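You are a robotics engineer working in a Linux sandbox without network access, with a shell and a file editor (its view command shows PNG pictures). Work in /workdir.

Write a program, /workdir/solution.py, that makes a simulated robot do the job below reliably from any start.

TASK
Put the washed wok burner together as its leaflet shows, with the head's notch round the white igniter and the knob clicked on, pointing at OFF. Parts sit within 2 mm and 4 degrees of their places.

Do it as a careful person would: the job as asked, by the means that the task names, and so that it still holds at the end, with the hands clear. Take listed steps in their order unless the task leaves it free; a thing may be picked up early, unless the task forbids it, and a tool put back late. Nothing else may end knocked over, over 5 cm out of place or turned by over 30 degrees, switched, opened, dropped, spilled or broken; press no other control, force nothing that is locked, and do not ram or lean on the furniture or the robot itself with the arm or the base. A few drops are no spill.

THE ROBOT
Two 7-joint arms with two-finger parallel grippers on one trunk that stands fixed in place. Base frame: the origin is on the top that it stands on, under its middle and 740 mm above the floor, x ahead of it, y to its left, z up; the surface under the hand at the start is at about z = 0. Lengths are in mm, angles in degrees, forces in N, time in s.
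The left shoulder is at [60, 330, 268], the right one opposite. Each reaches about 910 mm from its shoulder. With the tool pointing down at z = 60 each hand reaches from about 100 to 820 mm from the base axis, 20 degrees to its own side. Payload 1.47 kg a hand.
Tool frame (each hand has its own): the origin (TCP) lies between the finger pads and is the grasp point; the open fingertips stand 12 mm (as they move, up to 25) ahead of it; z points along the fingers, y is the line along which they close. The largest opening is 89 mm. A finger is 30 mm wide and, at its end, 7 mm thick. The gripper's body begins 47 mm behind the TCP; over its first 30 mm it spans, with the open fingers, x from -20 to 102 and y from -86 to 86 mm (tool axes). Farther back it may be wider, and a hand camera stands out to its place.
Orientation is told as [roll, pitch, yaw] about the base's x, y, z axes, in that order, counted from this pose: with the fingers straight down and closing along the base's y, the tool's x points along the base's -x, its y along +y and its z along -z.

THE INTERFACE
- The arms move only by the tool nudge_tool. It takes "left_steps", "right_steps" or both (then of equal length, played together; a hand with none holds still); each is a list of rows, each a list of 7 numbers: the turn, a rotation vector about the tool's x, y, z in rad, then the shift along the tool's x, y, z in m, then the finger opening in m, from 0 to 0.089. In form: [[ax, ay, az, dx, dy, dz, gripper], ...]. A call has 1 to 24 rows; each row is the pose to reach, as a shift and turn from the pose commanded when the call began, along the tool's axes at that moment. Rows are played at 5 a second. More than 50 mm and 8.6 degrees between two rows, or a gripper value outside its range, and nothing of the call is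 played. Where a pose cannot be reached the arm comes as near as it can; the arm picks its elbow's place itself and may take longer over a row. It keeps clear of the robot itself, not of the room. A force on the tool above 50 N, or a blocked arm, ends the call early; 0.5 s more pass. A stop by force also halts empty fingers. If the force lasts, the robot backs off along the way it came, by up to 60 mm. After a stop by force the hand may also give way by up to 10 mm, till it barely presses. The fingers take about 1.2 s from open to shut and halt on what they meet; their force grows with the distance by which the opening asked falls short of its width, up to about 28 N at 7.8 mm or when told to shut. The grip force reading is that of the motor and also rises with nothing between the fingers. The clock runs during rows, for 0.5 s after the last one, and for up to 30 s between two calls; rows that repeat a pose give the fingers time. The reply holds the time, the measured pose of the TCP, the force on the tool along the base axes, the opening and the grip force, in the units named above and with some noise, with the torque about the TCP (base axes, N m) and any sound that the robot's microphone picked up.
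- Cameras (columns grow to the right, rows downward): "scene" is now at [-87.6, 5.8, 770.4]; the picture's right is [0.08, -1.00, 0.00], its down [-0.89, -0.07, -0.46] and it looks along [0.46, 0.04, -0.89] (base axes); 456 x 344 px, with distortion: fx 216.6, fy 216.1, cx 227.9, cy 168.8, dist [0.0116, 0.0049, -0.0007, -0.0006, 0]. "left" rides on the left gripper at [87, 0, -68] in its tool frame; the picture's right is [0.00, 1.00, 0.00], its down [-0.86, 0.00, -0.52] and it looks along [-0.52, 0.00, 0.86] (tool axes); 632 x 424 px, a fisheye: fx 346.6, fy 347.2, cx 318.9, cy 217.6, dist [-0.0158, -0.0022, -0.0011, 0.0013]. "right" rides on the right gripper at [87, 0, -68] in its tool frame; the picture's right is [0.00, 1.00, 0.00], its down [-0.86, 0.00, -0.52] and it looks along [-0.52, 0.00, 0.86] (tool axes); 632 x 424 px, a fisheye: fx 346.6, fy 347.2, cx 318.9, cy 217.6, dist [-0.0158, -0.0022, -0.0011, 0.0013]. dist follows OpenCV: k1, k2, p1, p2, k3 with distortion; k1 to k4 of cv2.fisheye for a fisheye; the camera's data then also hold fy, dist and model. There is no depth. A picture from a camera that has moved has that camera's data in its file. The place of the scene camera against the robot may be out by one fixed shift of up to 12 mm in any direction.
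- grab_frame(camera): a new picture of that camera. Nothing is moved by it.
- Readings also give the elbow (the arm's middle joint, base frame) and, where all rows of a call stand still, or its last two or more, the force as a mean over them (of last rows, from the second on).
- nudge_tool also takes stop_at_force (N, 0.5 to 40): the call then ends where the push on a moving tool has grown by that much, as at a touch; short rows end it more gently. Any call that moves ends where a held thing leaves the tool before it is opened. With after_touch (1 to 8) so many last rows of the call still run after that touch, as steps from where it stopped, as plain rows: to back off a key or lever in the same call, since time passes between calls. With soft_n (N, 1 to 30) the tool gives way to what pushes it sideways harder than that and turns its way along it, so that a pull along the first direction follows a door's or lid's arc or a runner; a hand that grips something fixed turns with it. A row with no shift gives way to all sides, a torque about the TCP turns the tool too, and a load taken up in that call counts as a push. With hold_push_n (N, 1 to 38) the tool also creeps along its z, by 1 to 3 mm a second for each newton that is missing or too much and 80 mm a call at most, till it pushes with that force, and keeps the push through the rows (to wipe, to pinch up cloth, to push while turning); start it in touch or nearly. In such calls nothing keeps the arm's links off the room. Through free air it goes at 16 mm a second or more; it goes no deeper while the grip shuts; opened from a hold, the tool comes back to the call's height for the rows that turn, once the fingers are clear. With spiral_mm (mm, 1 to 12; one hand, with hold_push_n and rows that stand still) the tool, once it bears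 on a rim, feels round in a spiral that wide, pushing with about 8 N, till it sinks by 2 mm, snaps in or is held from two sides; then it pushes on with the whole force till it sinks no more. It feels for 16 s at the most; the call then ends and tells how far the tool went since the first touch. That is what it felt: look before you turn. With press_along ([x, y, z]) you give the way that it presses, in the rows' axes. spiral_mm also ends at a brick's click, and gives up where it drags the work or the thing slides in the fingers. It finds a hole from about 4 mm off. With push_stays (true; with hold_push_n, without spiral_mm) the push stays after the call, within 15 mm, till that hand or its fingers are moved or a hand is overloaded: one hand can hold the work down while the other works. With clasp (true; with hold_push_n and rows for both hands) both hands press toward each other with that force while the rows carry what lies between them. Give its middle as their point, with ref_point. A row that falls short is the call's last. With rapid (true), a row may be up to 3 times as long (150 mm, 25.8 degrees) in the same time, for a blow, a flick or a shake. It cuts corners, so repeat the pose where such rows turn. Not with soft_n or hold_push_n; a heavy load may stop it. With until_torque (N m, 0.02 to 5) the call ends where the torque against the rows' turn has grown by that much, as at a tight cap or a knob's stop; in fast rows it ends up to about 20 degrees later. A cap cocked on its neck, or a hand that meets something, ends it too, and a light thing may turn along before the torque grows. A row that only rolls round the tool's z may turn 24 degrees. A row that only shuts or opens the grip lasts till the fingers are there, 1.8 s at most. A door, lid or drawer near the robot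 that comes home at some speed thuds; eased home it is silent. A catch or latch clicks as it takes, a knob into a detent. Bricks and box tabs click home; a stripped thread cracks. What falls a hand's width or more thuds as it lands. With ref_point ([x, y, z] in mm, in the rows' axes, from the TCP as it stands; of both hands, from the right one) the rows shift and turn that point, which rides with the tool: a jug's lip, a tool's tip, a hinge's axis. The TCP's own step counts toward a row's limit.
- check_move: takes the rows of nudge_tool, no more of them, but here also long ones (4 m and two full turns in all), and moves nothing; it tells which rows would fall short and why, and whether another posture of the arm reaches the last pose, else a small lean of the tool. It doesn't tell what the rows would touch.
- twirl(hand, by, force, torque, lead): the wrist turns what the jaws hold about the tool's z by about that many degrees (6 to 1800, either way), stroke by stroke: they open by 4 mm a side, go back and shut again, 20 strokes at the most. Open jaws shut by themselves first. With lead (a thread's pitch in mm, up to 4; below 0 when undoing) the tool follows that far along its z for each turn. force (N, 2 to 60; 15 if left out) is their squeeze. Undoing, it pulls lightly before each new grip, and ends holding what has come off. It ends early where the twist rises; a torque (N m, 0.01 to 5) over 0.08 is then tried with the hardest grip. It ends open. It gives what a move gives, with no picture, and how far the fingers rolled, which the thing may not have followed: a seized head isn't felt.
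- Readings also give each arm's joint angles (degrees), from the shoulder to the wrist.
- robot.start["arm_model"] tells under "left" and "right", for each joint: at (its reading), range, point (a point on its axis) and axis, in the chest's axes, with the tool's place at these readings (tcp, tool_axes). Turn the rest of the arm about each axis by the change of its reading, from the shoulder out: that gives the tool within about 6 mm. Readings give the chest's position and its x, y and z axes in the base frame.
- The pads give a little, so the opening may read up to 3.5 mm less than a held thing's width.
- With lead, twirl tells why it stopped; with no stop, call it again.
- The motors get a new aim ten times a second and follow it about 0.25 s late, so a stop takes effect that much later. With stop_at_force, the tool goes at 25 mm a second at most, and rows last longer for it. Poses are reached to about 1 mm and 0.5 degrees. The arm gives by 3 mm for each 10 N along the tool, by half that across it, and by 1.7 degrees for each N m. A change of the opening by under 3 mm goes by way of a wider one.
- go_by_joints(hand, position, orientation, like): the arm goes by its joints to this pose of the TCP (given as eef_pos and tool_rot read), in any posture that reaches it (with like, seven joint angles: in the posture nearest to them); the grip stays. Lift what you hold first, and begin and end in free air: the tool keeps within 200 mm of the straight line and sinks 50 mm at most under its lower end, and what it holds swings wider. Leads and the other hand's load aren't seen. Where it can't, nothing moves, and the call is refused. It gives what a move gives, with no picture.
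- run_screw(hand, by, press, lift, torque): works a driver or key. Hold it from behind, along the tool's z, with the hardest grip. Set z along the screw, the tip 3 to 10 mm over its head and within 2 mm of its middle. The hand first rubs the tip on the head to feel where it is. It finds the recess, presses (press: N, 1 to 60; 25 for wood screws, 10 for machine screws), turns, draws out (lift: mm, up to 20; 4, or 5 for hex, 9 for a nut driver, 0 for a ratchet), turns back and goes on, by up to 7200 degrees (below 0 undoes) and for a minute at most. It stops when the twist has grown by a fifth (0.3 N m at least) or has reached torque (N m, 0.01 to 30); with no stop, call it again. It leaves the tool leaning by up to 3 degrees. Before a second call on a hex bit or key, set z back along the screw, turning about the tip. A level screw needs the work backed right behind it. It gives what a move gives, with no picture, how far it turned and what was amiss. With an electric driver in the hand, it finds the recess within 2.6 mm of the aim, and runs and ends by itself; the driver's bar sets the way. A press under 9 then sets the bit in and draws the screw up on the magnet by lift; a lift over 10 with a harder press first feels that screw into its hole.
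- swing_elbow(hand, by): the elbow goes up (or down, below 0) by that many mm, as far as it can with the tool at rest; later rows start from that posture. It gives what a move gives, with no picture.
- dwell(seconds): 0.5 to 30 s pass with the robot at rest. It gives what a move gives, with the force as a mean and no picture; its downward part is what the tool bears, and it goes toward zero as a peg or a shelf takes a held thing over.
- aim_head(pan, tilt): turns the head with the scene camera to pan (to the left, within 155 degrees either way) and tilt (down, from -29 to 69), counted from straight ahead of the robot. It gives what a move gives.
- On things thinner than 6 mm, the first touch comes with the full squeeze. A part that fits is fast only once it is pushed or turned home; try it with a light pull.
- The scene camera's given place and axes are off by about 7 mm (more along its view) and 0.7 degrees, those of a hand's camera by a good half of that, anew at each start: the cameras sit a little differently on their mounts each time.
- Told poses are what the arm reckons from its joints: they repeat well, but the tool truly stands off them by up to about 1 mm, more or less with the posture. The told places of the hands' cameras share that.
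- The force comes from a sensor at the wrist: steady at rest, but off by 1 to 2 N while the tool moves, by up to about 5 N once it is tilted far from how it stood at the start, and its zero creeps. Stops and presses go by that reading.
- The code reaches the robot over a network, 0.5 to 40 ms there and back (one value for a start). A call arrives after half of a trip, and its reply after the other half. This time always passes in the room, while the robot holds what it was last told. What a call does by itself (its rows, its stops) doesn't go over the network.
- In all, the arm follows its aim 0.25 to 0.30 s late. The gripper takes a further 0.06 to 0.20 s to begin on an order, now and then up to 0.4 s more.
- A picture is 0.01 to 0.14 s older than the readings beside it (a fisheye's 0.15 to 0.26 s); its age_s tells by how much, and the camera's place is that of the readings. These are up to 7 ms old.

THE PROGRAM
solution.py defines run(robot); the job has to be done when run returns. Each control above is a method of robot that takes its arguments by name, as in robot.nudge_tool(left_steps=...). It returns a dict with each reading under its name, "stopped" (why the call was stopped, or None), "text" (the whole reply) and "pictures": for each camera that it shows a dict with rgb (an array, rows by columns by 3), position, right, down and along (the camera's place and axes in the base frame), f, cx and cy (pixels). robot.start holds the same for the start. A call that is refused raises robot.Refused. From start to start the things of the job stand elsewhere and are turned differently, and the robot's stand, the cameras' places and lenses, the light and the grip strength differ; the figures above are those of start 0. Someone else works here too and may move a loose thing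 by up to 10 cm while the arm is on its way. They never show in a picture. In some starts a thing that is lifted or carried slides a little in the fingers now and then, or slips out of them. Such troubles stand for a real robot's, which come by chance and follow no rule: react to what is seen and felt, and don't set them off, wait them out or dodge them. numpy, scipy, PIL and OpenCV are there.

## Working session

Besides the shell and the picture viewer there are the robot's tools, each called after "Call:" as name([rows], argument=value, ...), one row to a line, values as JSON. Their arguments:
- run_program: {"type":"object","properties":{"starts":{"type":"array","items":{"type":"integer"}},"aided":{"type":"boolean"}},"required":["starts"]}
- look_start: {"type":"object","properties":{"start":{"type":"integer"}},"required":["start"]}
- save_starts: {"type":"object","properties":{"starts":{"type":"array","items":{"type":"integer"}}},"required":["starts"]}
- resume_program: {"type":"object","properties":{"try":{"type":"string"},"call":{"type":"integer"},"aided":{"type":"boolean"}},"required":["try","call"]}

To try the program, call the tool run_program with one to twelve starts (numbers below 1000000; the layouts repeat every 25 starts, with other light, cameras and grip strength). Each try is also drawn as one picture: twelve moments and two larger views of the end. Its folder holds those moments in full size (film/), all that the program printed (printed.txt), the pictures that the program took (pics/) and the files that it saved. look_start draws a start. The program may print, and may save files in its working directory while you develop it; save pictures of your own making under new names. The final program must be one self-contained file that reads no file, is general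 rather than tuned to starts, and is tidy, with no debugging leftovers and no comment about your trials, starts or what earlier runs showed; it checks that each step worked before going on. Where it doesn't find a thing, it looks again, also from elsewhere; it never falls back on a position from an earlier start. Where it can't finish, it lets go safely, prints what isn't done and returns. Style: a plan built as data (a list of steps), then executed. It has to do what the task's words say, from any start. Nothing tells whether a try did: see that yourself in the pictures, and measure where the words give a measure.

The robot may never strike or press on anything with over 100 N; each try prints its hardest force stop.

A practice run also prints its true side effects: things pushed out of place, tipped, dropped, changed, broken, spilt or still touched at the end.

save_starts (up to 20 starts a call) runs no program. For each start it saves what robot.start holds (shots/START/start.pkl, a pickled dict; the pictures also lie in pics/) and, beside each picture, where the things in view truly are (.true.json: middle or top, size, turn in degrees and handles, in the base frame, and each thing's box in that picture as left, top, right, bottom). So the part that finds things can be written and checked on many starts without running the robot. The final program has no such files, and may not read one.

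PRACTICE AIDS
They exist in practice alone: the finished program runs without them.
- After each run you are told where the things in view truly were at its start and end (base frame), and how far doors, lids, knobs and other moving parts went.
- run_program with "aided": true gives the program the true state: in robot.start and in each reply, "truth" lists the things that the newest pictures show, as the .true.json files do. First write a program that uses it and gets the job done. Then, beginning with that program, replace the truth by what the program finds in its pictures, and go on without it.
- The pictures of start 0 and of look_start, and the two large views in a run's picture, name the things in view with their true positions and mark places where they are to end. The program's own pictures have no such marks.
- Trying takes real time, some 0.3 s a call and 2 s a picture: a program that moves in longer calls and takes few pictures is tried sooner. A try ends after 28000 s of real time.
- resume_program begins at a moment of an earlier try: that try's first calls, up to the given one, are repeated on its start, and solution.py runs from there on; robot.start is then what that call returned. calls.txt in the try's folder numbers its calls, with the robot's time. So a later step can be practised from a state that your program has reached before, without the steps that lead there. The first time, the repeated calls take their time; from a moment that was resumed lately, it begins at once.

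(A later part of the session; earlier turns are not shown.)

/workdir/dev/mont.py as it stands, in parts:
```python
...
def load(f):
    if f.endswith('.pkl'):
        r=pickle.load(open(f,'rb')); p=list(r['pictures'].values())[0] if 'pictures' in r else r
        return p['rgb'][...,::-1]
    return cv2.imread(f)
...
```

```bash
cd /workdir && cat dev/parts.py dev/devtools.py dev/ident.py dev/build.py dev/x3.py
```

```text
from motion import *
# ---------------------------------------------------------------- the burner and its parts

QUARTERS = [turn(2, angle) for angle in (0, 90, 180, 270)]
PLATE_HEIGHT, BOARD_HEIGHT = 55.0, 9.0
SPINDLE = shift(-123, -60)
NOTCH = [(25, -4.2), (52, -9.2), (52, 9.2), (25, 4.2)]

# The body's frame lies on its top plate in the burner's middle, with x toward the back, as OFF is seen from the knob.
BODY = Shape(
    [box(-153.5, 102.5, -108.5, 108.5, -50, -2.2, RED), tube(37.8, 40.2, 0, 6, STEEL), tube(40.2, 41.5, 0, 3, STEEL),
     tube(22, 25.7, 0, 11.8, STEEL), Solid(2.8, 0, 30.8, WHITE, shift(-33)), Solid(2.9, 0, 13, BRASS, SPINDLE),
     Solid(3.8, 0, 0.5, BRASS)]
    + [box(-8.3, 8.3, -8.3, 8.3, 0, 5.7, STEEL, q @ shift(80, 80), [box(-5.7, 5.7, -5.7, 5.7, 0, 5.7)]) for q in QUARTERS])


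def grips_round(radius, height, angles, leans=(0,)):
    """Frames of the fingertips' middle, closing along the radius, at these angles round a part."""
    return [turn(2, angle) @ shift(0, radius, height) @ turn(2, flip) @ turn(1, lean) @ pose(TOOL_DOWN)
            @ shift(z=-15 * np.tan(np.radians(abs(lean))))
            for angle in angles for flip in ((0, 180) if radius else (0,)) for lean in leans]


class Part:
    """One of the burner's parts, in a frame under its middle."""

    def __init__(self, name, stuff, solids, period, grips, width, slack, depth, tilt, spacing=2.0):
        self.name, self.stuff, self.shape = name, stuff, Shape(solids, spacing)
        self.period = period    # the turn after which it looks the same; 0 for a round part
        self.grips, self.width = grips, width
        self.slack = slack      # how much wider than its hold the fingers open
        self.depth = depth      # how far it sinks from first entering its seat
        self.tilt = tilt        # how it leans when it lies on a board's edge
        self.radius = np.linalg.norm(self.shape.points[:, :2], axis=1).max()
        self.height = self.shape.points[:, 2].max()


ALL_ROUND = range(0, 360, 15)
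PAN = Part('drip pan', STEEL, [tube(43.2, 74.6, 0, 1.8, STEEL), tube(72.3, 74.6, 1.8, 14.3, STEEL)],
           0, grips_round(72.8, 4, ALL_ROUND), width=3.5, slack=14, depth=6, tilt=4)
HEAD = Part('burner head', STEEL,
            [Solid(21, 0, 14, STEEL), Solid(50.6, 14, 21.7, STEEL, cuts=[Solid(NOTCH, 14, 21.7)]),
             tube(48.4, 50.6, 21.7, 27.2, STEEL, [NOTCH]), Solid(9.7, 21.7, 33, STEEL)],
            360, grips_round(0, 23.5, ALL_ROUND), width=20, slack=16, depth=18, tilt=17)
RING = Part('brass flame ring', BRASS, [tube(38.6, 46.9, 0, 12.3, BRASS)],
            0, grips_round(41.5, 6.8, ALL_ROUND), width=11, slack=12, depth=6, tilt=8)
COVER = Part('black ring cover', IRON, [tube(38, 51.4, 5, 9.6, IRON), tube(48.5, 51.4, 0, 5, IRON)],
             0, grips_round(43.2, 4, ALL_ROUND), width=16.5, slack=12, depth=5, tilt=7)
CROWN = Part('brass flame crown', BRASS, [tube(11, 16.9, 0, 15.5, BRASS)],
             0, grips_round(0, 5, ALL_ROUND), width=34, slack=14, depth=12, tilt=22, spacing=1.2)
CAP = Part('black burner cap', IRON, [Solid(21.4, 5, 9.5, IRON), tube(18.5, 21.4, 0, 5, IRON)],
           0, grips_round(0, 2, ALL_ROUND), width=43, slack=14, depth=5, tilt=15, spacing=1.2)
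GRATE = Part('square grate', IRON,
             [s for q in QUARTERS for s in (
                 box(76.3, 83.7, 76.3, 83.7, 0, 19.3, IRON, q), box(76.3, 83.7, -83.7, 83.7, 19.3, 25.7, IRON, q),
                 box(76.3, 83.7, -3.7, 3.7, 25.7, 44.8, IRON, q), box(44.2, 83.7, -3.7, 3.7, 44.8, 54.3, IRON, q))],
             90, [q @ shift(58) @ grip for q in QUARTERS for grip in grips_round(0, 38, (0, 180))],
             width=8, slack=16, depth=6, tilt=3, spacing=3.0)
WOK_RING = Part('wok ring', IRON,
                [tube(60, 64.9, 0, 7, IRON, [[(-66, -5), (66, -5), (66, 5), (-66, 5)], [(-5, -66), (5, -66), (5, 66), (-5, 66)]]),
                 tube(60, 64.9, 7, 17.2, IRON)]
                + [Solid([(58, 17.2), (64.9, 17.2), (64.9, 29.5), (62.5, 29.5)], -2.9, 2.9, IRON, q @ turn(0, 90)) for q in QUARTERS],
                90, grips_round(61.5, 2.5, [a + b for a in (0, 90, 180, 270) for b in (28, 45, 62)]),
                width=7, slack=14, depth=7, tilt=7)
KNOB = Part('gas knob', IRON,
            [Solid(17.8, 0, 13, IRON), box(-15.5, 15.2, -5.4, 5.4, 13, 27.5, IRON), box(2, 15.2, -1.65, 1.65, 27.5, 27.9, WHITE)],
            360, grips_round(0, 15, (0, 180)), width=11, slack=16, depth=12, tilt=18, spacing=1.2)
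from motion import *
import pickle, time
np.set_printoptions(precision=1, suppress=True, linewidth=170)
def snap(hand, name, cam=None):
    rig=hand.rig; rig.call('dwell', seconds=0.5)
    r=rig.robot.grab_frame(camera=hand.side)
    r['reply']={k:v for k,v in rig.reply.items() if k!='pictures'}
    pickle.dump(r, open(name+'.pkl','wb'))
    for t in r.get('truth') or []: rig.T[t['name']]=t
    return r
def truth_room(rig):
    rig.T={t['name']:t for t in rig.robot.start['truth']}
    update_room(rig)
def update_room(rig):
    T=rig.T; b=T['wok burner body']['centre']
    rig.room.left_wall=b[1]+610
    rig.room.fixed=[Thing(Shape([Solid([(540,0),(740,0),(740,270),(640,270)],-290,290,HIDDEN,turn(0,90))]),shift(0,b[1]))]
    rig.room.loose={}
    for n,t in T.items():
        if 'leaflet' in n: continue
        sx,sy,_=np.array(t['size'])/2; z=t['foot_top_z'][1]
        s=box(-sx,sx,-sy,sy,0,z if 'body' not in n else 60) if ('board' in n or 'body' in n or 'grate' in n) else Solid(sx,0,z)
        rig.room.loose[n]=Thing(Shape([s]+([Solid(42,0,88)] if 'body' in n else [])),shift(*t['centre'][:2])@turn(2,t['yaw']))
def orbit(hand,name,c,views,need=15):
    for i,(yaw,slant,reach) in enumerate(views):
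        for extra in (0,15,30,50,80):
            tool=camera_at(c,yaw,slant,reach+extra); q,s=hand.best_posture(tool,need=need)
            if q is not None: break
        if q is None: print(name,i,'no posture'); continue
        t0=hand.rig.reply['time_s']; n0=hand.rig.calls
        try: hand.travel(q)
        except Trouble as e: print(name,i,e); continue
        print(name,i,extra,'legs',hand.rig.calls-n0,'t %.1f'%(hand.rig.reply['time_s']-t0),hand.joints-q,to_twist(inverse(tool)@hand.tool)*[1,1,1,57,57,57])
        snap(hand,'%s_%s_%d'%(name,hand.side[0],i))
def park(hand):
    s=1 if hand.side=='left' else -1
    for y in (400,350,300,250):
        q,_=hand.best_posture(pose(spin(2,180)@TOOL_DOWN,(300,s*y,380)),need=30)
        if q is not None: return hand.travel(q)
"""development only: fit dimensions, poses and camera mounts together"""
import sys, pickle, copy
from vision import *
import solids as S
from camlib import pic
def draw(view, edges, sc=2, things=None, crop=True):
    im=np.clip(view.rgb[...,::-1],0,255); im=(255*(im/255)**0.75).astype(np.uint8)
    im=cv2.resize(im,None,fx=sc,fy=sc,interpolation=cv2.INTER_CUBIC); allp=[]
    for e in edges:
        if e.view is not view or not len(e.local): continue
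        px=view.project(apply(e.thing.frame,e.local)); m=e.misses(); allp.append(px)
        for p,mm,s in zip(px,m,e.strength):
            col=(0,255,0) if s>0.08 and abs(mm)<0.7 else (0,200,255) if s>0.08 and abs(mm)<1.5 else (255,0,255)
            q=np.round((p+0.5)*sc-0.5).astype(int)
            if 0<=q[1]<im.shape[0] and 0<=q[0]<im.shape[1]: im[q[1]:q[1]+(1 if sc<2 else 2),q[0]:q[0]+(1 if sc<2 else 2)]=col
    if crop and allp:
        a=np.concatenate(allp)*sc; lo=np.maximum(a.min(0)-20,0).astype(int); hi=(a.max(0)+20).astype(int)
        im=im[lo[1]:hi[1],lo[0]:hi[0]]
    return np.ascontiguousarray(im[::-1,::-1])
def sheet(ims,out,cols=3,W=620,H=450):
    o=[]
    for im in ims:
        s=min(W/im.shape[1],H/im.shape[0]); im=cv2.resize(im,None,fx=s,fy=s,interpolation=cv2.INTER_AREA if s<1 else cv2.INTER_LINEAR)[:H,:W]
        o.append(cv2.copyMakeBorder(im,0,H-im.shape[0],0,W-im.shape[1],0))
    while len(o)%cols: o.append(o[0]*0)
    cv2.imwrite(out,np.vstack([np.hstack(o[i:i+cols]) for i in range(0,len(o),cols)]))
def all_points(solids,spacing,counts=None):
    return np.concatenate([s.edges(spacing)[0] for s in solids if s.stuff!=HIDDEN])
def identify(items, views, dims, free, mounts, reaches=(10,8,6,4,3,2,2,1.5,1.5,1.5), jitter=(0.4,0.1), verbose=True, msig=(4,0.5), dsig=3.0):
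    """items: dict name -> dict(build, frame, sig(6), views(list idx), tool(optional: frames per view)); views: list of (View, mountkey)"""
    names=list(items); mk=list(mounts)
    rad=np.array([1,1,1]+[np.pi/180]*3)
    off={}; n=0
    for k in [('i',a) for a in names]+[('m',a) for a in mk]+[('v',i) for i in range(len(views))]: off[k]=n; n+=6
    for k in free: off['d',k]=n; n+=1
    off['b']=n; n+=1
    sig=np.ones(n); x=np.zeros(n)
    for a in names: sig[off['i',a]:][:6]=np.array(items[a]['sig'])*rad
    for a in mk: sig[off['m',a]:][:6]=np.repeat(msig,3)*rad
    for i in range(len(views)): sig[off['v',i]:][:6]=np.repeat(jitter,3)*rad
    for k in free: sig[off['d',k]]=dsig
    sig[off['b']]=0.3
    d0=dict(dims); f0={a:items[a]['frame'].copy() for a in names}; m0={a:mounts[a].copy() for a in mk}
    for it,reach in enumerate(reaches):
        shapes={}
        for a in names:
            b=items[a]['build']
            if b not in shapes: shapes[b]=Shape(b(dims),items[a].get('spacing',2.0))
        usedims = reach<=4
        moved={}
        if usedims:
            for b,sh in shapes.items():
                for k in free:
                    d2=dict(dims); d2[k]+=1e-4; P=all_points(b(d2),sh.spacing)
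                    if len(P)!=len(sh.real):
                        d2[k]-=2e-4; P=all_points(b(d2),sh.spacing); sg=-1
                    else: sg=1
                    D=sg*(P[sh.real]-sh.points)/1e-4
                    if np.abs(D).max()>1e-3: moved[b,k]=D
        H=np.diag(1/sig**2); g=-x/sig**2; E=[]
        for i,(v,m) in enumerate(views):
            v.frame=v.told@mounts[m]@from_twist(x[off['v',i]:][:6])
            th={a:Thing(shapes[items[a]['build']],(items[a]['tool'][i] if 'tool' in items[a] else np.eye(4))@items[a]['frame']) for a in names if i in items[a]['views']}
            for a,t in th.items():
                e=Edges(v,t,list(th.values()))
                if not len(e.local): continue
                e.match(reach); e.name=a; E.append(e)
                r=e.misses()-x[off['b']]*e.brighter
                w=e.strength*np.where(e.outline,1,0.1 if reach>3 else 0.6)/(1+(r/(reach*0.35))**2)**2/(reach*0.5)**2
                J=np.zeros((len(r),n)); J[:,off['i',a]:][:,:6]=e.rows(t.frame); c=-e.rows(v.frame)
                J[:,off['m',m]:][:,:6]=c; J[:,off['v',i]:][:,:6]=c
                if reach<=2: J[:,off['b']]=e.brighter
                push=e.rows(t.frame)[:,:3]; ok=e.index<len(t.shape.points)
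                if usedims: w=w*ok
                for k in free:
                    D=moved.get((items[a]['build'],k))
                    if D is not None: J[ok,off['d',k]]=(push[ok]*D[e.index[ok]]).sum(1)
                H+=J.T@(J*w[:,None]); g+=J.T@(w*r)
        x+=np.linalg.solve(H,g)
        for a in names: items[a]['frame']=f0[a]@from_twist(x[off['i',a]:][:6])
        for a in mk: mounts[a]=m0[a]@from_twist(x[off['m',a]:][:6])
        for k in free: dims[k]=d0[k]+x[off['d',k]]
    sd=np.sqrt(np.diag(np.linalg.inv(H)))
    if verbose:
        np.set_printoptions(precision=2,suppress=True,linewidth=160)
        print(', '.join('%s=%.2f(%.2f)'%(k,dims[k],sd[off['d',k]]) for k in free),'bias %.2f'%x[off['b']])
        for a in mk: print('mount',a,to_twist(mounts[a])/rad)
        for a in names:
            f=items[a]['frame']; ee=[e for e in E if e.name==a]
            good=np.concatenate([(abs(e.misses())<0.8)&(e.strength>0.08) for e in ee]) if ee else np.zeros(1)
            print(a,f[:3,3],'yaw %.1f tilt %.1f'%(yaw_of(f),tilt_of(f)),'good %.2f'%good.mean(), 'n',len(good))
        print('jitter',np.array([x[off['v',i]:][:6]/rad for i in range(len(views))]).std(0))
    return E

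def load(f, mount=np.eye(4)):
    from motion import hand_shape
    r=pickle.load(open(f,'rb')); side=list(r['pictures'])[0]; v=View(r['pictures'][side],mount); v.side=side; v.reply=r['reply']; v.truth={t['name']:t for t in r.get('truth') or []}
    v.tools={}
    for s in ('left','right'):
        v.tools[s]=pose(Rotation.from_euler('xyz',v.reply[s+'_tool_rot'],degrees=True).as_matrix()@TOOL_DOWN,v.reply[s+'_eef_pos'])
    v.hand=[Thing(hand_shape(v.reply[s+'_grip_width']),v.tools[s]) for s in ('left','right')]; v.name=f.split('/')[-1][:-4]
    return v
def slide(view,thing,reach=12,step=1.0):
    e=Edges(view,thing,[thing]); g=np.arange(-reach,reach+.1,step); sh=np.stack(np.meshgrid(g,g,[0]),-1).reshape(-1,3)
    s=e.support(sh); return sh[s.argmax()],s.max()
def rough_mount(views,thing):
    A=[];b=[]
    for v in views:
        v.frame=v.told; d,s=slide(v,thing); ray=unit(thing.frame[:3,3]-v.told[:3,3]); P=np.eye(3)-np.outer(ray,ray)
        A.append(np.c_[P@-v.told[:3,:3],P]); b.append(P@d)
    A=np.vstack(A+[np.eye(6)*0.1]); b=np.concatenate(b+[np.zeros(6)]); x=np.linalg.lstsq(A,b,rcond=None)[0]
    return shift(*x[:3]),x[3:]
import sys,re
out=[]
for m in sys.argv[1:]:
    s=open('/workdir/dev/%s.py'%m).read()
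    s=re.sub(r'^from (kin|solids|vision|motion|parts|finding|job|devtools) import \*\n','',s,flags=re.M)
    out.append(s.strip('\n'))
open('/workdir/solution.py','w').write('\n\n\n'.join(out)+'\n')
from devtools import *
def run(robot):
    rig=Rig(robot); truth_room(rig); L,R=rig.hands['left'],rig.hands['right']
    c=lambda n: np.array(rig.T[n]['centre'],float)
    b=c('wok burner body')+(0,0,12)
    park(L); print(rig.reply['text'])
    orbit(R,'body',b,[(0,10,230),(90,25,190),(180,10,200),(-90,25,190),(135,45,170),(-135,45,170),(-45,50,170)])
    orbit(R,'spindle',b+(-105,-60,5),[(180,20,130),(90,40,130),(-90,40,130),(135,60,140)])
    orbit(R,'head',c('burner head'),[(180,10,150),(90,45,150),(-90,45,150),(135,60,170)])
    orbit(R,'knob',c('gas knob'),[(180,10,130),(90,45,130),(-90,45,130),(135,60,140)])
    park(R)
    orbit(L,'body',b,[(0,10,230),(90,25,190),(180,10,200),(-90,25,190),(135,45,170),(-135,45,170)])
    orbit(L,'grate',c('square iron grate'),[(180,10,230),(90,40,230),(-90,20,230),(135,45,230),(45,55,230)])
    orbit(L,'ring',c('large brass flame ring'),[(180,10,150),(90,45,150),(-90,40,150),(135,60,170)])
    orbit(L,'crown',c('small brass flame crown'),[(180,20,130),(90,45,130),(-90,45,130)])
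    orbit(L,'cap',c('small black burner cap'),[(180,20,130),(90,45,130),(-90,45,130)])
    orbit(L,'cover',c('black ring cover'),[(180,10,150),(135,45,150),(-135,45,150)])
    tool=pose(spin(2,180)@TOOL_DOWN,(400,rig.room.left_wall-125,200)); q,_=L.best_posture(tool); L.travel(q)
    print('wall',L.joints,L.move(shift(0,110)@tool,step=5,stop_at_force=4),L.tool[:3,3],L.joints,L.reading('ft_force'),L.clearance(L.joints))
    L.move(tool); print(L.joints)
    for d in (0.3,0.3,0.3,-0.3,-0.3,-0.3,1,-1,2,-2):
        t0=L.tool; L.play([np.array([d,0,0,0,0,0])]); a=L.tool; rig.call('dwell',seconds=0.5)
        print(d,np.round(to_twist(inverse(t0)@a)*[1,1,1,57,57,57],2).tolist(),np.round(to_twist(inverse(t0)@L.tool)*[1,1,1,57,57,57],2).tolist(),L.joints)
```

View /workdir/start0/pics/000_scene.png

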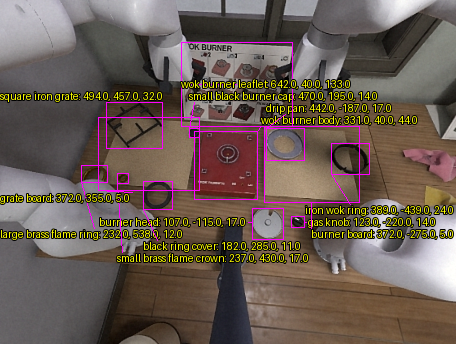

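```bash
cd /workdir && ls runs/005_start17 runs/004_start1 runs/005_start17/* | head -120; cat dev/reach.py dev/camlib.py dev/mont.py; python3 - <<'E'
import pickle
s=pickle.load(open('shots/0/start.pkl','rb'))
for k,v in s.items():
    if k=='pictures': 
        for c,p in v.items(): print(c,{a:(b if a!='rgb' else b.shape) for a,b in p.items()})
    else: print(k,str(v)[:300])
E
cat shots/0/pics/*scene.true.json | head -c 5000
```

```text
runs/005_start17/body.pk
runs/005_start17/body_l_0.pkl
runs/005_start17/body_l_1.pkl
runs/005_start17/body_l_2.pkl
runs/005_start17/body_l_3.pkl
runs/005_start17/body_l_4.pkl
runs/005_start17/body_l_5.pkl
runs/005_start17/body_r_0.pkl
runs/005_start17/body_r_1.pkl
runs/005_start17/body_r_2.pkl
runs/005_start17/body_r_3.pkl
runs/005_start17/body_r_4.pkl
runs/005_start17/body_r_5.pkl
runs/005_start17/body_r_6.pkl
runs/005_start17/calls.txt
runs/005_start17/cap_l_0.pkl
runs/005_start17/cap_l_1.pkl
runs/005_start17/cap_l_2.pkl
runs/005_start17/crown_l_1.pkl
runs/005_start17/film.png
runs/005_start17/grate_l_0.pkl
runs/005_start17/grate_l_1.pkl
runs/005_start17/grate_l_2.pkl
runs/005_start17/grate_l_4.pkl
runs/005_start17/head_r_0.pkl
runs/005_start17/head_r_2.pkl
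runs/005_start17/head_r_3.pkl
runs/005_start17/knob_r_0.pkl
runs/005_start17/knob_r_1.pkl
runs/005_start17/knob_r_2.pkl
runs/005_start17/knob_r_3.pkl
runs/005_start17/mounts.pk
runs/005_start17/printed.txt
runs/005_start17/ring_l_1.pkl
runs/005_start17/ring_l_2.pkl
runs/005_start17/ring_l_3.pkl
runs/005_start17/solution.py
runs/005_start17/spindle_r_0.pkl
runs/005_start17/spindle_r_1.pkl
runs/005_start17/spindle_r_2.pkl
runs/005_start17/spindle_r_3.pkl

runs/004_start1:
calls.txt
cap_0.pkl
cap_1.pkl
crown_0.pkl
crown_1.pkl
crown_2.pkl
film
film.png
grate_0.pkl
head_0.pkl
head_1.pkl
head_2.pkl
knob_0.pkl
knob_1.pkl
knob_2.pkl
knob_3.pkl
pan_0.pkl
pan_1.pkl
pan_2.pkl
pan_3.pkl
pics
printed.txt
solution.py
wok_0.pkl
wok_1.pkl
wok_2.pkl
wok_3.pkl

runs/005_start17:
body.pk
body_l_0.pkl
body_l_1.pkl
body_l_2.pkl
body_l_3.pkl
body_l_4.pkl
body_l_5.pkl
body_r_0.pkl
body_r_1.pkl
body_r_2.pkl
body_r_3.pkl
body_r_4.pkl
body_r_5.pkl
body_r_6.pkl
calls.txt
cap_l_0.pkl
cap_l_1.pkl
cap_l_2.pkl
crown_l_1.pkl
film
film.png
grate_l_0.pkl
grate_l_1.pkl
grate_l_2.pkl
grate_l_4.pkl
head_r_0.pkl
head_r_2.pkl
head_r_3.pkl
knob_r_0.pkl
knob_r_1.pkl
knob_r_2.pkl
knob_r_3.pkl
mounts.pk
pics
printed.txt
ring_l_1.pkl
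ring_l_2.pkl
ring_l_3.pkl
solution.py
spindle_r_0.pkl
spindle_r_1.pkl
spindle_r_2.pkl
spindle_r_3.pkl

runs/005_start17/film:
00_0s.png
01_16s.png
02_28s.png
from devtools import *
from parts import *
import json,sys
NAMES={'drip pan':PAN,'burner head':HEAD,'large brass flame ring':RING,'black ring cover':COVER,'small brass flame crown':CROWN,'small black burner cap':CAP,'square iron grate':GRATE,'iron wok ring':WOK_RING,'gas knob':KNOB}
class Fake:
    def __init__(s,i):
        s.start=pickle.load(open(f'shots/{i}/start.pkl','rb')); T={}
        for c in ('scene','left','right'):
            for t in json.load(open(f'shots/{i}/pics/000_{c}.true.json'))['things']: T[t['name']]=t
        s.start['truth']=list(T.values())
if __name__=='__main__':
  for i in range(20):
    rig=Rig(Fake(i)); truth_room(rig); out=[]
    rig.room.left_wall=610+round((rig.T['wok burner body']['centre'][1]-40)/50)*50+40
    for n,p in NAMES.items():
        t=rig.T[n]; f=shift(*t['centre'][:2],t['centre'][2]-t['size'][2]/2)@turn(2,t['yaw']+{HEAD:-90,KNOB:90}.get(p,0))
        saved=dict(rig.room.loose); rig.room.loose={k:v for k,v in saved.items() if k!=n and 'board' not in k}
        best=[]
        for h in rig.hands.values():
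            res=[]
            for g in p.grips:
                tool=f@g@shift(z=-finger_reach(p.width)); w=p.width+p.slack
                q,s=h.best_posture(tool,w,True,False)
                if q is None: continue
                q2,s2=h.best_posture(shift(z=60)@tool,w,False,False)
                if q2 is None: continue
                res.append((s+s2,q))
            if res:
                s,q=min(res,key=lambda r:r[0]); best.append((s,h.side[0],len(res),q))
        rig.room.loose=saved
        if not best: out.append(n+' NONE'+str(t['centre']))
        else:
            s,side,k,q=min(best,key=lambda r:r[0])
            if s>2.5 or side!=('r' if p in (PAN,HEAD,WOK_RING,KNOB) else 'l'): out.append('%s %s %s s=%.1f n=%d q=%s'%(p.name,t['centre'][:2],side,s,k,np.round(q).astype(int)))
    print(i,'wall',rig.room.left_wall,'\n    '.join(['']+out))
import numpy as np, cv2, pickle
def pic(f,cam=None):
    r=pickle.load(open(f,'rb')); ps=r['pictures']; return ps[cam] if cam else list(ps.values())[0]
def axes(p):
    M=np.array([p['right'],p['down'],p['along']],float).T
    u,_,v=np.linalg.svd(M); return u@v
def proj(p,X):
    Y=(np.asarray(X,float)-p['position'])@axes(p)
    k=p['dist']
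    if p['model']=='fisheye':
        r=np.hypot(Y[...,0],Y[...,1])+1e-9; t=np.arctan2(r,Y[...,2]); t2=t*t
        s=t*(1+t2*(k[0]+t2*(k[1]+t2*(k[2]+t2*k[3]))))/r
        return np.stack([p['cx']+p['f']*s*Y[...,0],p['cy']+p['fy']*s*Y[...,1]],-1)
    z=np.maximum(Y[...,2],1e-3);x=Y[...,0]/z;y=Y[...,1]/z;r2=x*x+y*y;s=1+r2*(k[0]+r2*(k[1]+r2*k[4]))
    return np.stack([p['cx']+p['f']*(x*s+2*k[2]*x*y+k[3]*(r2+2*x*x)),p['cy']+p['fy']*(y*s+k[2]*(r2+2*y*y)+2*k[3]*x*y)],-1)
def ortho(p,x0,x1,y0,y1,z,res):
    xs=np.arange(x1,x0,-res); ys=np.arange(y1,y0,-res)
    X,Y=np.meshgrid(xs,ys,indexing='ij')
    uv=proj(p,np.stack([X,Y,X*0+z],-1)).astype(np.float32)
    return cv2.remap(np.ascontiguousarray(p['rgb'][...,::-1]),uv[...,0],uv[...,1],cv2.INTER_CUBIC)
def grid(im,x1,y1,res,step):
    for x in np.arange(np.floor(x1/step)*step,x1-im.shape[0]*res,-step):
        r=int(round((x1-x)/res)); cv2.line(im,(0,r),(12,r),(0,255,255)); cv2.putText(im,'%g'%x,(14,r+4),0,.4,(0,255,255))
    for y in np.arange(np.floor(y1/step)*step,y1-im.shape[1]*res,-step):
        c=int(round((y1-y)/res)); cv2.line(im,(c,0),(c,12),(0,255,255)); cv2.putText(im,'%g'%y,(c-12,24),0,.4,(0,255,255))
    return im
import sys, pickle, cv2, numpy as np
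def load(f):
    if f.endswith('.pkl'):
        r=pickle.load(open(f,'rb')); p=list(r['pictures'].values())[0] if 'pictures' in r else r
        return p['rgb'][...,::-1]
    return cv2.imread(f)
if __name__=='__main__':
    out,cols,sc,rot=sys.argv[1],int(sys.argv[2]),float(sys.argv[3]),int(sys.argv[4])
    ims=[]
    for f in sys.argv[5:]:
        im=load(f)
        if rot: im=im[::-1,::-1]
        im=cv2.resize(np.ascontiguousarray(im),None,fx=sc,fy=sc,interpolation=cv2.INTER_CUBIC if sc>=1 else cv2.INTER_AREA)
        cv2.putText(im,f.split('/')[-1],(5,15),0,0.5,(0,255,255),1)
        ims.append(im)
    H=max(i.shape[0] for i in ims);W=max(i.shape[1] for i in ims)
    ims=[cv2.copyMakeBorder(i,0,H-i.shape[0],0,W-i.shape[1],0) for i in ims]
    while len(ims)%cols: ims.append(ims[0]*0)
    cv2.imwrite(out,np.vstack([np.hstack(ims[i:i+cols]) for i in range(0,len(ims),cols)]))
stopped None
text time_s: 0.0
left_eef_pos: [421.0, 191.0, 295.3]
left_tool_rot: [0.0, 0.1, 0.0]
left_ft_force: [0.0, 0.0, 0.0]
left_ft_torque: [0.0, 0.0, 0.0]
left_grip_width: 88.8
left_grip_force: 0.1
left_joint angles: [38.9, -18.4, -15.4, 123.8, -4.9, 74.2, -154.4]
left_elbow: [33.9, 369.0, 562.0]
right_eef_pos: 
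time_s 0.0
left_eef_pos [421.0, 191.0, 295.3]
left_tool_rot [0.0, 0.1, 0.0]
left_ft_force [0.0, 0.0, 0.0]
left_ft_torque [0.0, 0.0, 0.0]
left_grip_width 88.8
left_grip_force 0.1
left_joint angles [38.9, -18.4, -15.4, 123.8, -4.9, 74.2, -154.4]
left_elbow [33.9, 369.0, 562.0]
right_eef_pos [360.2, -154.0, 349.6]
right_tool_rot [0.0, 0.0, 0.0]
right_ft_force [0.0, 0.0, 0.0]
right_ft_torque [0.0, 0.0, 0.0]
right_grip_width 88.8
right_grip_force 0.0
right_joint angles [58.2, -27.4, -21.1, 121.0, -9.6, 84.9, -139.8]
right_elbow [27.9, -417.9, 551.0]
chest position [-0.0, 0.0, 268.1]
chest axes [[1.0, 0.0004, 0.0], [-0.0004, 1.0, 0.0], [0.0, 0.0, 1.0]]
head pan, tilt [4.6, 62.8]
scene {'position': array([-87.6,   5.8, 770.4]), 'right': array([ 0.0801, -0.9968,  0.    ]), 'down': array([-0.8868, -0.0712, -0.4567]), 'along': array([ 0.4553,  0.0366, -0.8896]), 'f': 216.6, 'cx': 227.9, 'cy': 168.8, 'fy': 216.1, 'dist': array([ 0.0116,  0.0049, -0.0007, -0.0006,  0.    ]), 'model': 'radial', 'age_s': 0.017, 'rgb': (344, 456, 3)}
right {'position': array([ 273.8, -153. ,  417.3]), 'right': array([1.0e-04, 1.0e+00, 2.1e-03]), 'down': array([ 0.8559, -0.0011,  0.5172]), 'along': array([ 0.5172,  0.0017, -0.8559]), 'f': 346.6, 'cx': 318.9, 'cy': 217.6, 'fy': 347.2, 'dist': array([-0.0158, -0.0022, -0.0011,  0.0013]), 'model': 'fisheye', 'age_s': 0.183, 'rgb': (424, 632, 3)}
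left {'position': array([334.2, 191.6, 362.6]), 'right': array([-2.0e-04,  1.0e+00,  2.2e-03]), 'down': array([ 0.8571, -0.001 ,  0.5151]), 'along': array([ 0.5151,  0.0021, -0.8571]), 'f': 346.6, 'cx': 318.9, 'cy': 217.6, 'fy': 347.2, 'dist': array([-0.0158, -0.0022, -0.0011,  0.0013]), 'model': 'fisheye', 'age_s': 0.17, 'rgb': (424, 632, 3)}
arm_model {'left': {'at': [38.86, -18.45, -15.41, 123.81, -4.92, 74.19, -154.44], 'range': [[-175.0, 175.0], [-116.0, 118.0], [-175.0, 175.0], [-3.0, 181.0], [-175.0, 175.0], [-95.0, 178.0], [-175.0, 175.0]], 'point': [[60.0, 330.0, 0.0], [60.0, 330.0, 0.0], [-12.2, 388.2, 278.0], [33.9, 368.9, 294.0], [353.0
{"time_s": 0.0, "things": [{"name": "wok burner body", "centre": [331.0, 40.0, 44.0], "size": [220.0, 275.0, 87.0], "yaw": -90.0, "tilt": 0, "foot_top_z": [0.0, 87.0], "box": [194, 131, 257, 199]}, {"name": "drip pan", "centre": [442.0, -187.0, 17.0], "size": [150.0, 150.0, 15.0], "yaw": -90.0, "tilt": 0, "foot_top_z": [9.0, 24.0], "box": [266, 128, 304, 160]}, {"name": "burner head", "centre": [107.0, -115.0, 17.0], "size": [101.0, 101.0, 34.0], "yaw": 74.0, "tilt": 0, "foot_top_z": [0.0, 34.0], "box": [252, 208, 283, 239]}, {"name": "large brass flame ring", "centre": [232.0, 538.0, 12.0], "size": [94.0, 94.0, 13.0], "yaw": 12.0, "tilt": 7, "foot_top_z": [-1.0, 26.0], "box": [81, 165, 107, 182]}, {"name": "black ring cover", "centre": [182.0, 285.0, 11.0], "size": [103.0, 103.0, 10.0], "yaw": -1.0, "tilt": 6, "foot_top_z": [0.0, 21.0], "box": [143, 181, 172, 209]}, {"name": "small brass flame crown", "centre": [237.0, 430.0, 17.0], "size": [34.0, 34.0, 16.0], "yaw": -120.0, "tilt": 0, "foot_top_z": [9.0, 25.0], "box": [117, 173, 128, 183]}, {"name": "small black burner cap", "centre": [470.0, 195.0, 14.0], "size": [43.0, 43.0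, 10.0], "yaw": 46.0, "tilt": 0, "foot_top_z": [9.0, 20.0], "box": [189, 128, 199, 137]}, {"name": "square iron grate", "centre": [494.0, 457.0, 32.0], "size": [168.0, 168.0, 55.0], "yaw": 137.0, "tilt": 3, "foot_top_z": [0.0, 64.0], "box": [106, 102, 162, 148]}, {"name": "iron wok ring", "centre": [389.0, -439.0, 24.0], "size": [130.0, 130.0, 30.0], "yaw": -31.0, "tilt": 0, "foot_top_z": [9.0, 39.0], "box": [331, 143, 369, 174]}, {"name": "gas knob", "centre": [123.0, -220.0, 14.0], "size": [36.0, 36.0, 28.0], "yaw": -26.0, "tilt": 0, "foot_top_z": [0.0, 28.0], "box": [291, 216, 304, 227]}, {"name": "wok burner leaflet", "centre": [642.0, 40.0, 133.0], "size": [420.0, 193.0, 265.0], "yaw": -90.0, "tilt": 0, "foot_top_z": [0.0, 265.0], "box": [181, 42, 292, 126]}, {"name": "grate board", "centre": [372.0, 355.0, 5.0], "size": [345.0, 320.0, 9.0], "yaw": -90.0, "tilt": 0, "foot_top_z": [0.0, 9.0], "box": [98, 117, 199, 190]}, {"name": "burner board", "centre": [372.0, -275.0, 5.0], "size": [345.0, 320.0, 9.0], "yaw": -90.0, "tilt": 0, "foot_top_z": [0.0, 9.0], "box": [264, 126, 359, 202]}]}
```

```bash
cd /workdir && python3 dev/mont.py pics/m.png 3 0.8 1 runs/005_start17/{body_r_2,body_r_4,spindle_r_1,head_r_2,knob_r_1,grate_l_1,ring_l_1,crown_l_1,cap_l_1}.pkl; cat runs/005_start17/printed.txt | tail -40; tail -5 runs/005_start17/calls.txt
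```

```text
knob 0 80 legs 2 t 3.2 [-4.1  3.8  1.   0.5  2.2 -4.5 -2.5] [-0.2  0.4  0.   0.1 -0.1  0.2]
knob 1 0 legs 2 t 3.1 [ 0.   0.2 -0.1 -0.1  0.1  0.1 -0.3] [ 0.  -0.1  0.1 -0.  -0.2 -0.1]
knob 2 0 legs 2 t 3.8 [ 0.5 -0.2 -0.7  0.  -0.5  0.   0. ] [ 0.1  0.2 -0.3 -0.2  0.1 -0.3]
knob 3 0 legs 2 t 2.9 [ 1.7  0.2 -1.6 -0.2 -0.3  0.2  0.3] [-0.3 -0.  -0.1 -0.2 -0.2 -0. ]
body 0 0 legs 2 t 3.9 [-7.4  0.   7.2 -0.2  0.4  0.1 -0.4] [ 0.2 -0.3 -0.1  0.   0.1  0. ]
body 1 0 legs 1 t 2.8 [-2.4  0.   2.4 -0.1  0.5  0.2 -0.4] [-0.3  0.6 -0.   0.  -0.2  0.1]
body 2 0 legs 1 t 2.8 [-2.5 -0.2  2.5  0.2  1.4 -0.4 -1. ] [ 0.1  0.1 -0.4 -0.2  0.  -0.1]
body 3 0 legs 1 t 2.1 [-2.   0.2  2.1 -0.3  0.3  0.2  0.1] [-0.4  0.4 -0.  -0.   0.2 -0.2]
body 4 0 legs 2 t 4.2 [-6.5  0.2  6.9 -0.3 -1.   0.2  0.9] [ 0.5  0.3 -0.4  0.  -0.2 -0. ]
body 5 0 legs 1 t 2.0 [-0.2  0.1  0.1 -0.2 -0.   0.1  0.1] [ 0.3  0.6 -0.6  0.1 -0.  -0.1]
grate 0 0 legs 2 t 4.0 [ 0.7  0.  -0.6  0.1 -0.2  0.   0.2] [-0.1  0.8  0.1  0.   0.  -0. ]
grate 1 0 legs 1 t 2.7 [-8.4 -0.2  8.5  0.1 -0.9 -0.1  1. ] [ 0.   0.   0.6  0.1 -0.1 -0.3]
grate 2 0 legs 2 t 5.0 [ 4.5  0.  -4.5 -0.1  0.3  0.2  0.1] [-0.2  0.2 -0.1  0.1  0.1 -0.2]
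grate 3 no posture
grate 4 0 legs 2 t 5.0 [ 2.9  0.3 -2.9 -0.1 -1.9  0.5  1.4] [ 0.2  0.3 -0.3 -0.  -0.1 -0. ]
ring 0 go_by_joints was refused: it found no way there; nothing moved
ring 1 0 legs 2 t 3.1 [-2.1 -0.4  2.4  0.2  1.6 -0.3 -1. ] [ 0.   0.9  0.1 -0.  -0.  -0.1]
ring 2 0 legs 1 t 3.1 [-1.2  0.4  1.4 -0.2  0.5  0.1  0. ] [ 0.   0.2  0.2  0.2  0.1 -0.3]
ring 3 0 legs 1 t 2.4 [-3.5  0.   3.4 -0.1 -0.1 -0.  -0.1] [ 0.3 -0.1 -0.8 -0.1  0.2  0.2]
crown 0 go_by_joints was refused: it found no way there; nothing moved
crown 1 0 legs 1 t 1.6 [ 0.3  0.1 -0.2  0.1 -0.3 -0.1 -0.1] [-0.3  0.4  0.7  0.  -0.1  0.4]
crown 2 no posture
cap 0 30 legs 2 t 3.4 [-3.3 -0.1  3.7  0.   1.2  0.  -0.7] [-0.6  0.  -0.1  0.2 -0.  -0.1]
cap 1 0 legs 2 t 3.3 [ 0.8 -0.  -0.9  0.1 -0.1 -0.2 -0.2] [ 0.  -0.2  0.5  0.1 -0.   0.3]
cap 2 0 legs 3 t 5.1 [-2.3  0.   2.4 -0.   0.   0.   0. ] [ 0.2  0.5 -0.2 -0.1  0.2  0.1]
cover 0 no posture
cover 1 go_by_joints was refused: it found no way there; nothing moved
cover 2 go_by_joints was refused: it found no way there; nothing moved
wall [-30.8 -14.    2.3 136.5   0.5  57.5 -28.7] stopped in row 12 (left hand): the force on the tool changed by as much as was asked; the commanded pose now lies on the row's line, as far along as the tool got [400.1 564.1 200.4] [-33.   -9.1  -1.4 131.6  -0.6  57.3 -33.8] [ 0.3 -0.3  0.4] [-11.4]
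[-30.3 -13.8   1.4 136.2   0.6  57.7 -29.5]
0.3 [1.0, -0.4, -0.1, 0.0, 0.0, 0.0] [0.9, -0.4, -0.0, 0.0, 0.0, 0.0] [-30.2 -13.6   1.4 136.1   0.6  57.7 -29.5]
0.3 [0.0, 0.0, 0.0, 0.0, 0.0, 0.0] [0.0, 0.0, 0.0, 0.0, 0.0, 0.0] [-30.2 -13.6   1.4 136.1   0.6  57.7 -29.5]
0.3 [0.0, 0.0, 0.0, 0.0, 0.0, 0.0] [0.0, 0.0, 0.0, 0.0, 0.0, 0.0] [-30.2 -13.6   1.4 136.1   0.6  57.7 -29.5]
-0.3 [0.0, 0.0, 0.0, 0.0, 0.0, 0.0] [0.0, 0.0, 0.0, 0.0, 0.0, 0.0] [-30.2 -13.6   1.4 136.1   0.6  57.7 -29.5]
-0.3 [0.0, 0.0, 0.0, 0.0, 0.0, 0.0] [0.0, 0.0, 0.0, 0.0, 0.0, 0.0] [-30.2 -13.6   1.4 136.1   0.6  57.7 -29.5]
-0.3 [0.0, 0.0, 0.0, 0.0, 0.0, 0.0] [0.0, 0.0, 0.0, 0.0, 0.0, 0.0] [-30.2 -13.6   1.4 136.1   0.6  57.7 -29.5]
1 [0.0, 0.0, 0.0, 0.0, 0.0, 0.0] [0.0, 0.0, 0.0, 0.0, 0.0, 0.0] [-30.2 -13.6   1.4 136.1   0.6  57.7 -29.5]
-1 [0.0, 0.0, 0.0, 0.0, 0.0, 0.0] [0.0, 0.0, 0.0, 0.0, 0.0, 0.0] [-30.2 -13.6   1.4 136.1   0.6  57.7 -29.5]
2 [1.4, -0.01, -0.3, 0.0, 0.0, 0.0] [1.3, -0.01, -0.2, 0.0, 0.0, 0.0] [-30.2 -13.4   1.5 135.8   0.6  57.6 -29.4]
-2 [-2.1, 0.01, 0.4, 0.0, 0.0, 0.0] [-1.9, 0.01, 0.2, 0.0, 0.0, 0.0] [-30.3 -13.7   1.4 136.2   0.6  57.7 -29.5]
157 188.4 s dwell
158 189.2 s nudge_tool
159 190.2 s dwell
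160 190.9 s nudge_tool
161 191.9 s dwell
```

View /workdir/pics/m.png

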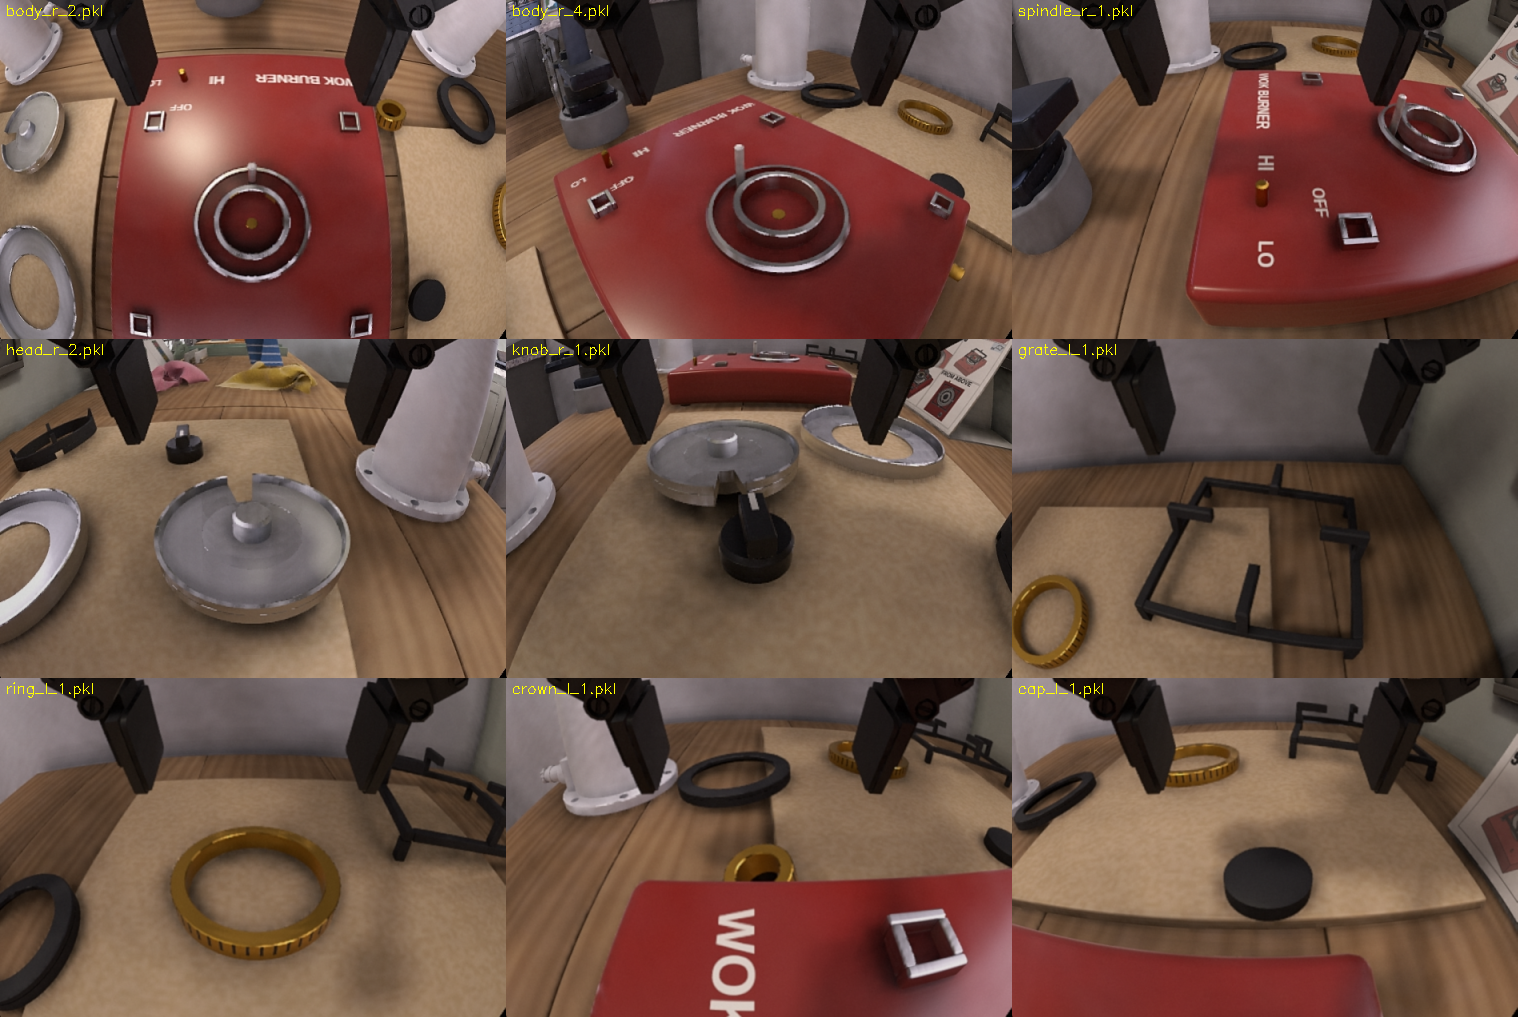

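```bash
cd /workdir && python3 - <<'E'
import json
for i in range(20):
    T={}
    for c in ('scene','left','right'):
        for t in json.load(open(f'shots/{i}/pics/000_{c}.true.json'))['things']: T[t['name']]=t
    print(i,' '.join('%s(%d,%d,%d%s)'%(n.split()[-1][:5] if 'wok ring' not in n else 'wok',*t['centre'],' T%d'%t['tilt'] if t['tilt'] else '') for n,t in T.items() if 'board' not in n and 'leaf' not in n))
E
```

```text
0 body(331,40,44) pan(442,-187,17) head(107,-115,17) ring(232,538,12 T7) cover(182,285,11 T6) crown(237,430,17) cap(470,195,14) grate(494,457,32 T3) wok(389,-439,24) knob(123,-220,14)
1 body(343,94,44) pan(425,-137,17) head(259,-132,26) ring(210,533,16) cover(175,367,11 T6) crown(468,364,17) cap(299,312,14) grate(504,520,32 T2) wok(452,-393,24) knob(263,-219,23)
2 body(299,-4,44) pan(345,-239,17) head(146,-197,22 T17) ring(240,332,16) cover(152,198,13 T8) crown(347,160,17) cap(452,186,14) grate(428,360,32 T3) wok(395,-510,23 T7) knob(203,-419,23)
3 body(294,33,44) pan(376,-213,17) head(190,-186,26) ring(198,530,12 T7) cover(216,305,14) crown(247,200,17) cap(339,220,14) grate(479,421,32 T3) wok(412,-424,24) knob(255,-362,23)
4 body(302,184,44) pan(408,-60,17) head(262,-128,26) ring(239,640,16) cover(203,486,14) crown(257,369,17) cap(451,344,14) grate(506,537,32 T3) wok(513,-284,21 T6) knob(204,-256,23)
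5 body(345,92,44) pan(442,-137,17) head(196,-122,22 T18) ring(262,559,16) cover(204,299,13 T9) crown(250,423,17) cap(348,274,14) grate(496,484,32 T3) wok(439,-407,23 T7) knob(247,-247,23)
6 body(344,44,44) pan(362,-201,17) head(202,-149,26) ring(198,513,16) cover(227,375,14) crown(148,170,8) cap(386,225,14) grate(489,436,32 T3) wok(318,-454,24) knob(219,-315,23)
7 body(277,-61,44) pan(419,-317,17) head(226,-304,26) ring(204,387,15 T10) cover(178,249,12 T7) crown(165,93,8) cap(485,185,14) grate(452,406,32 T3) wok(477,-528,24 T8) knob(281,-512,23)
8 body(304,31,44) pan(442,-187,17) head(196,-182,22 T18) ring(218,475,16) cover(213,239,14) crown(334,295,17) cap(397,228,14) grate(449,473,32 T3) wok(493,-370,24) knob(312,-375,23)
9 body(347,133,44) pan(415,-98,17) head(235,-120,26) ring(208,639,15 T11) cover(171,475,11 T7) crown(438,443,17) cap(249,331,14) grate(376,595,37) wok(395,-337,24) knob(209,-307,23)
10 body(364,44,44) pan(412,-237,17) head(211,-172,26) ring(245,546,13 T8) cover(293,394,14) crown(244,231,17) cap(490,278,14) grate(493,471,32 T3) wok(351,-414,24) knob(221,-396,23)
11 body(310,81,44) pan(417,-143,17) head(220,-190,26) ring(214,531,16) cover(212,359,14) crown(194,245,13 T20) cap(382,266,14) grate(497,534,32 T2) wok(474,-395,22 T7) knob(300,-311,23)
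12 body(331,90,44) pan(400,-187,17) head(238,-143,26) ring(191,602,12 T7) cover(320,323,14) crown(502,200,8) cap(480,327,14) grate(424,516,32 T3) wok(401,-399,24) knob(221,-372,23)
13 body(356,50,44) pan(429,-197,17) head(199,-235,26) ring(288,540,14 T10) cover(221,371,14) crown(344,357,17) cap(432,223,14) grate(526,432,32 T3) wok(509,-404,23 T7) knob(211,-341,23)
14 body(318,-54,44) pan(399,-303,17) head(62,-142,17) ring(157,457,7) cover(206,225,13 T9) crown(206,345,15 T29) cap(492,134,14) grate(481,344,32 T3) wok(423,-558,24 T8) knob(282,-411,23)
15 body(328,126,44) pan(442,-87,17) head(289,-151,26) ring(173,627,13 T8) cover(156,480,12 T7) crown(328,436,17) cap(442,397,14) grate(448,589,32 T3) wok(438,-363,22 T7) knob(155,-255,14)
16 body(315,126,44) pan(416,-121,17) head(210,-182,26) ring(160,615,12 T7) cover(171,478,11 T7) crown(205,371,17) cap(417,335,14) grate(495,603,32 T2) wok(357,-332,24) knob(222,-276,23)
17 body(299,30,44) pan(405,-211,17) head(223,-230,26) ring(329,368,16) cover(181,318,11 T6) crown(203,180,13 T19) cap(400,203,14) grate(526,457,32 T2) wok(491,-413,24 T8) knob(288,-361,23)
18 body(337,139,44) pan(437,-76,17) head(192,-105,22 T17) ring(231,634,16) cover(224,382,14) crown(457,423,17) cap(414,320,14) grate(393,586,32 T3) wok(507,-251,24) knob(304,-297,23)
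19 body(332,140,44) pan(410,-131,17) head(210,-73,26) ring(206,596,14 T9) cover(260,342,14) crown(245,484,17) cap(480,357,14) grate(457,592,32 T3) wok(479,-357,22 T6) knob(240,-196,23)
```

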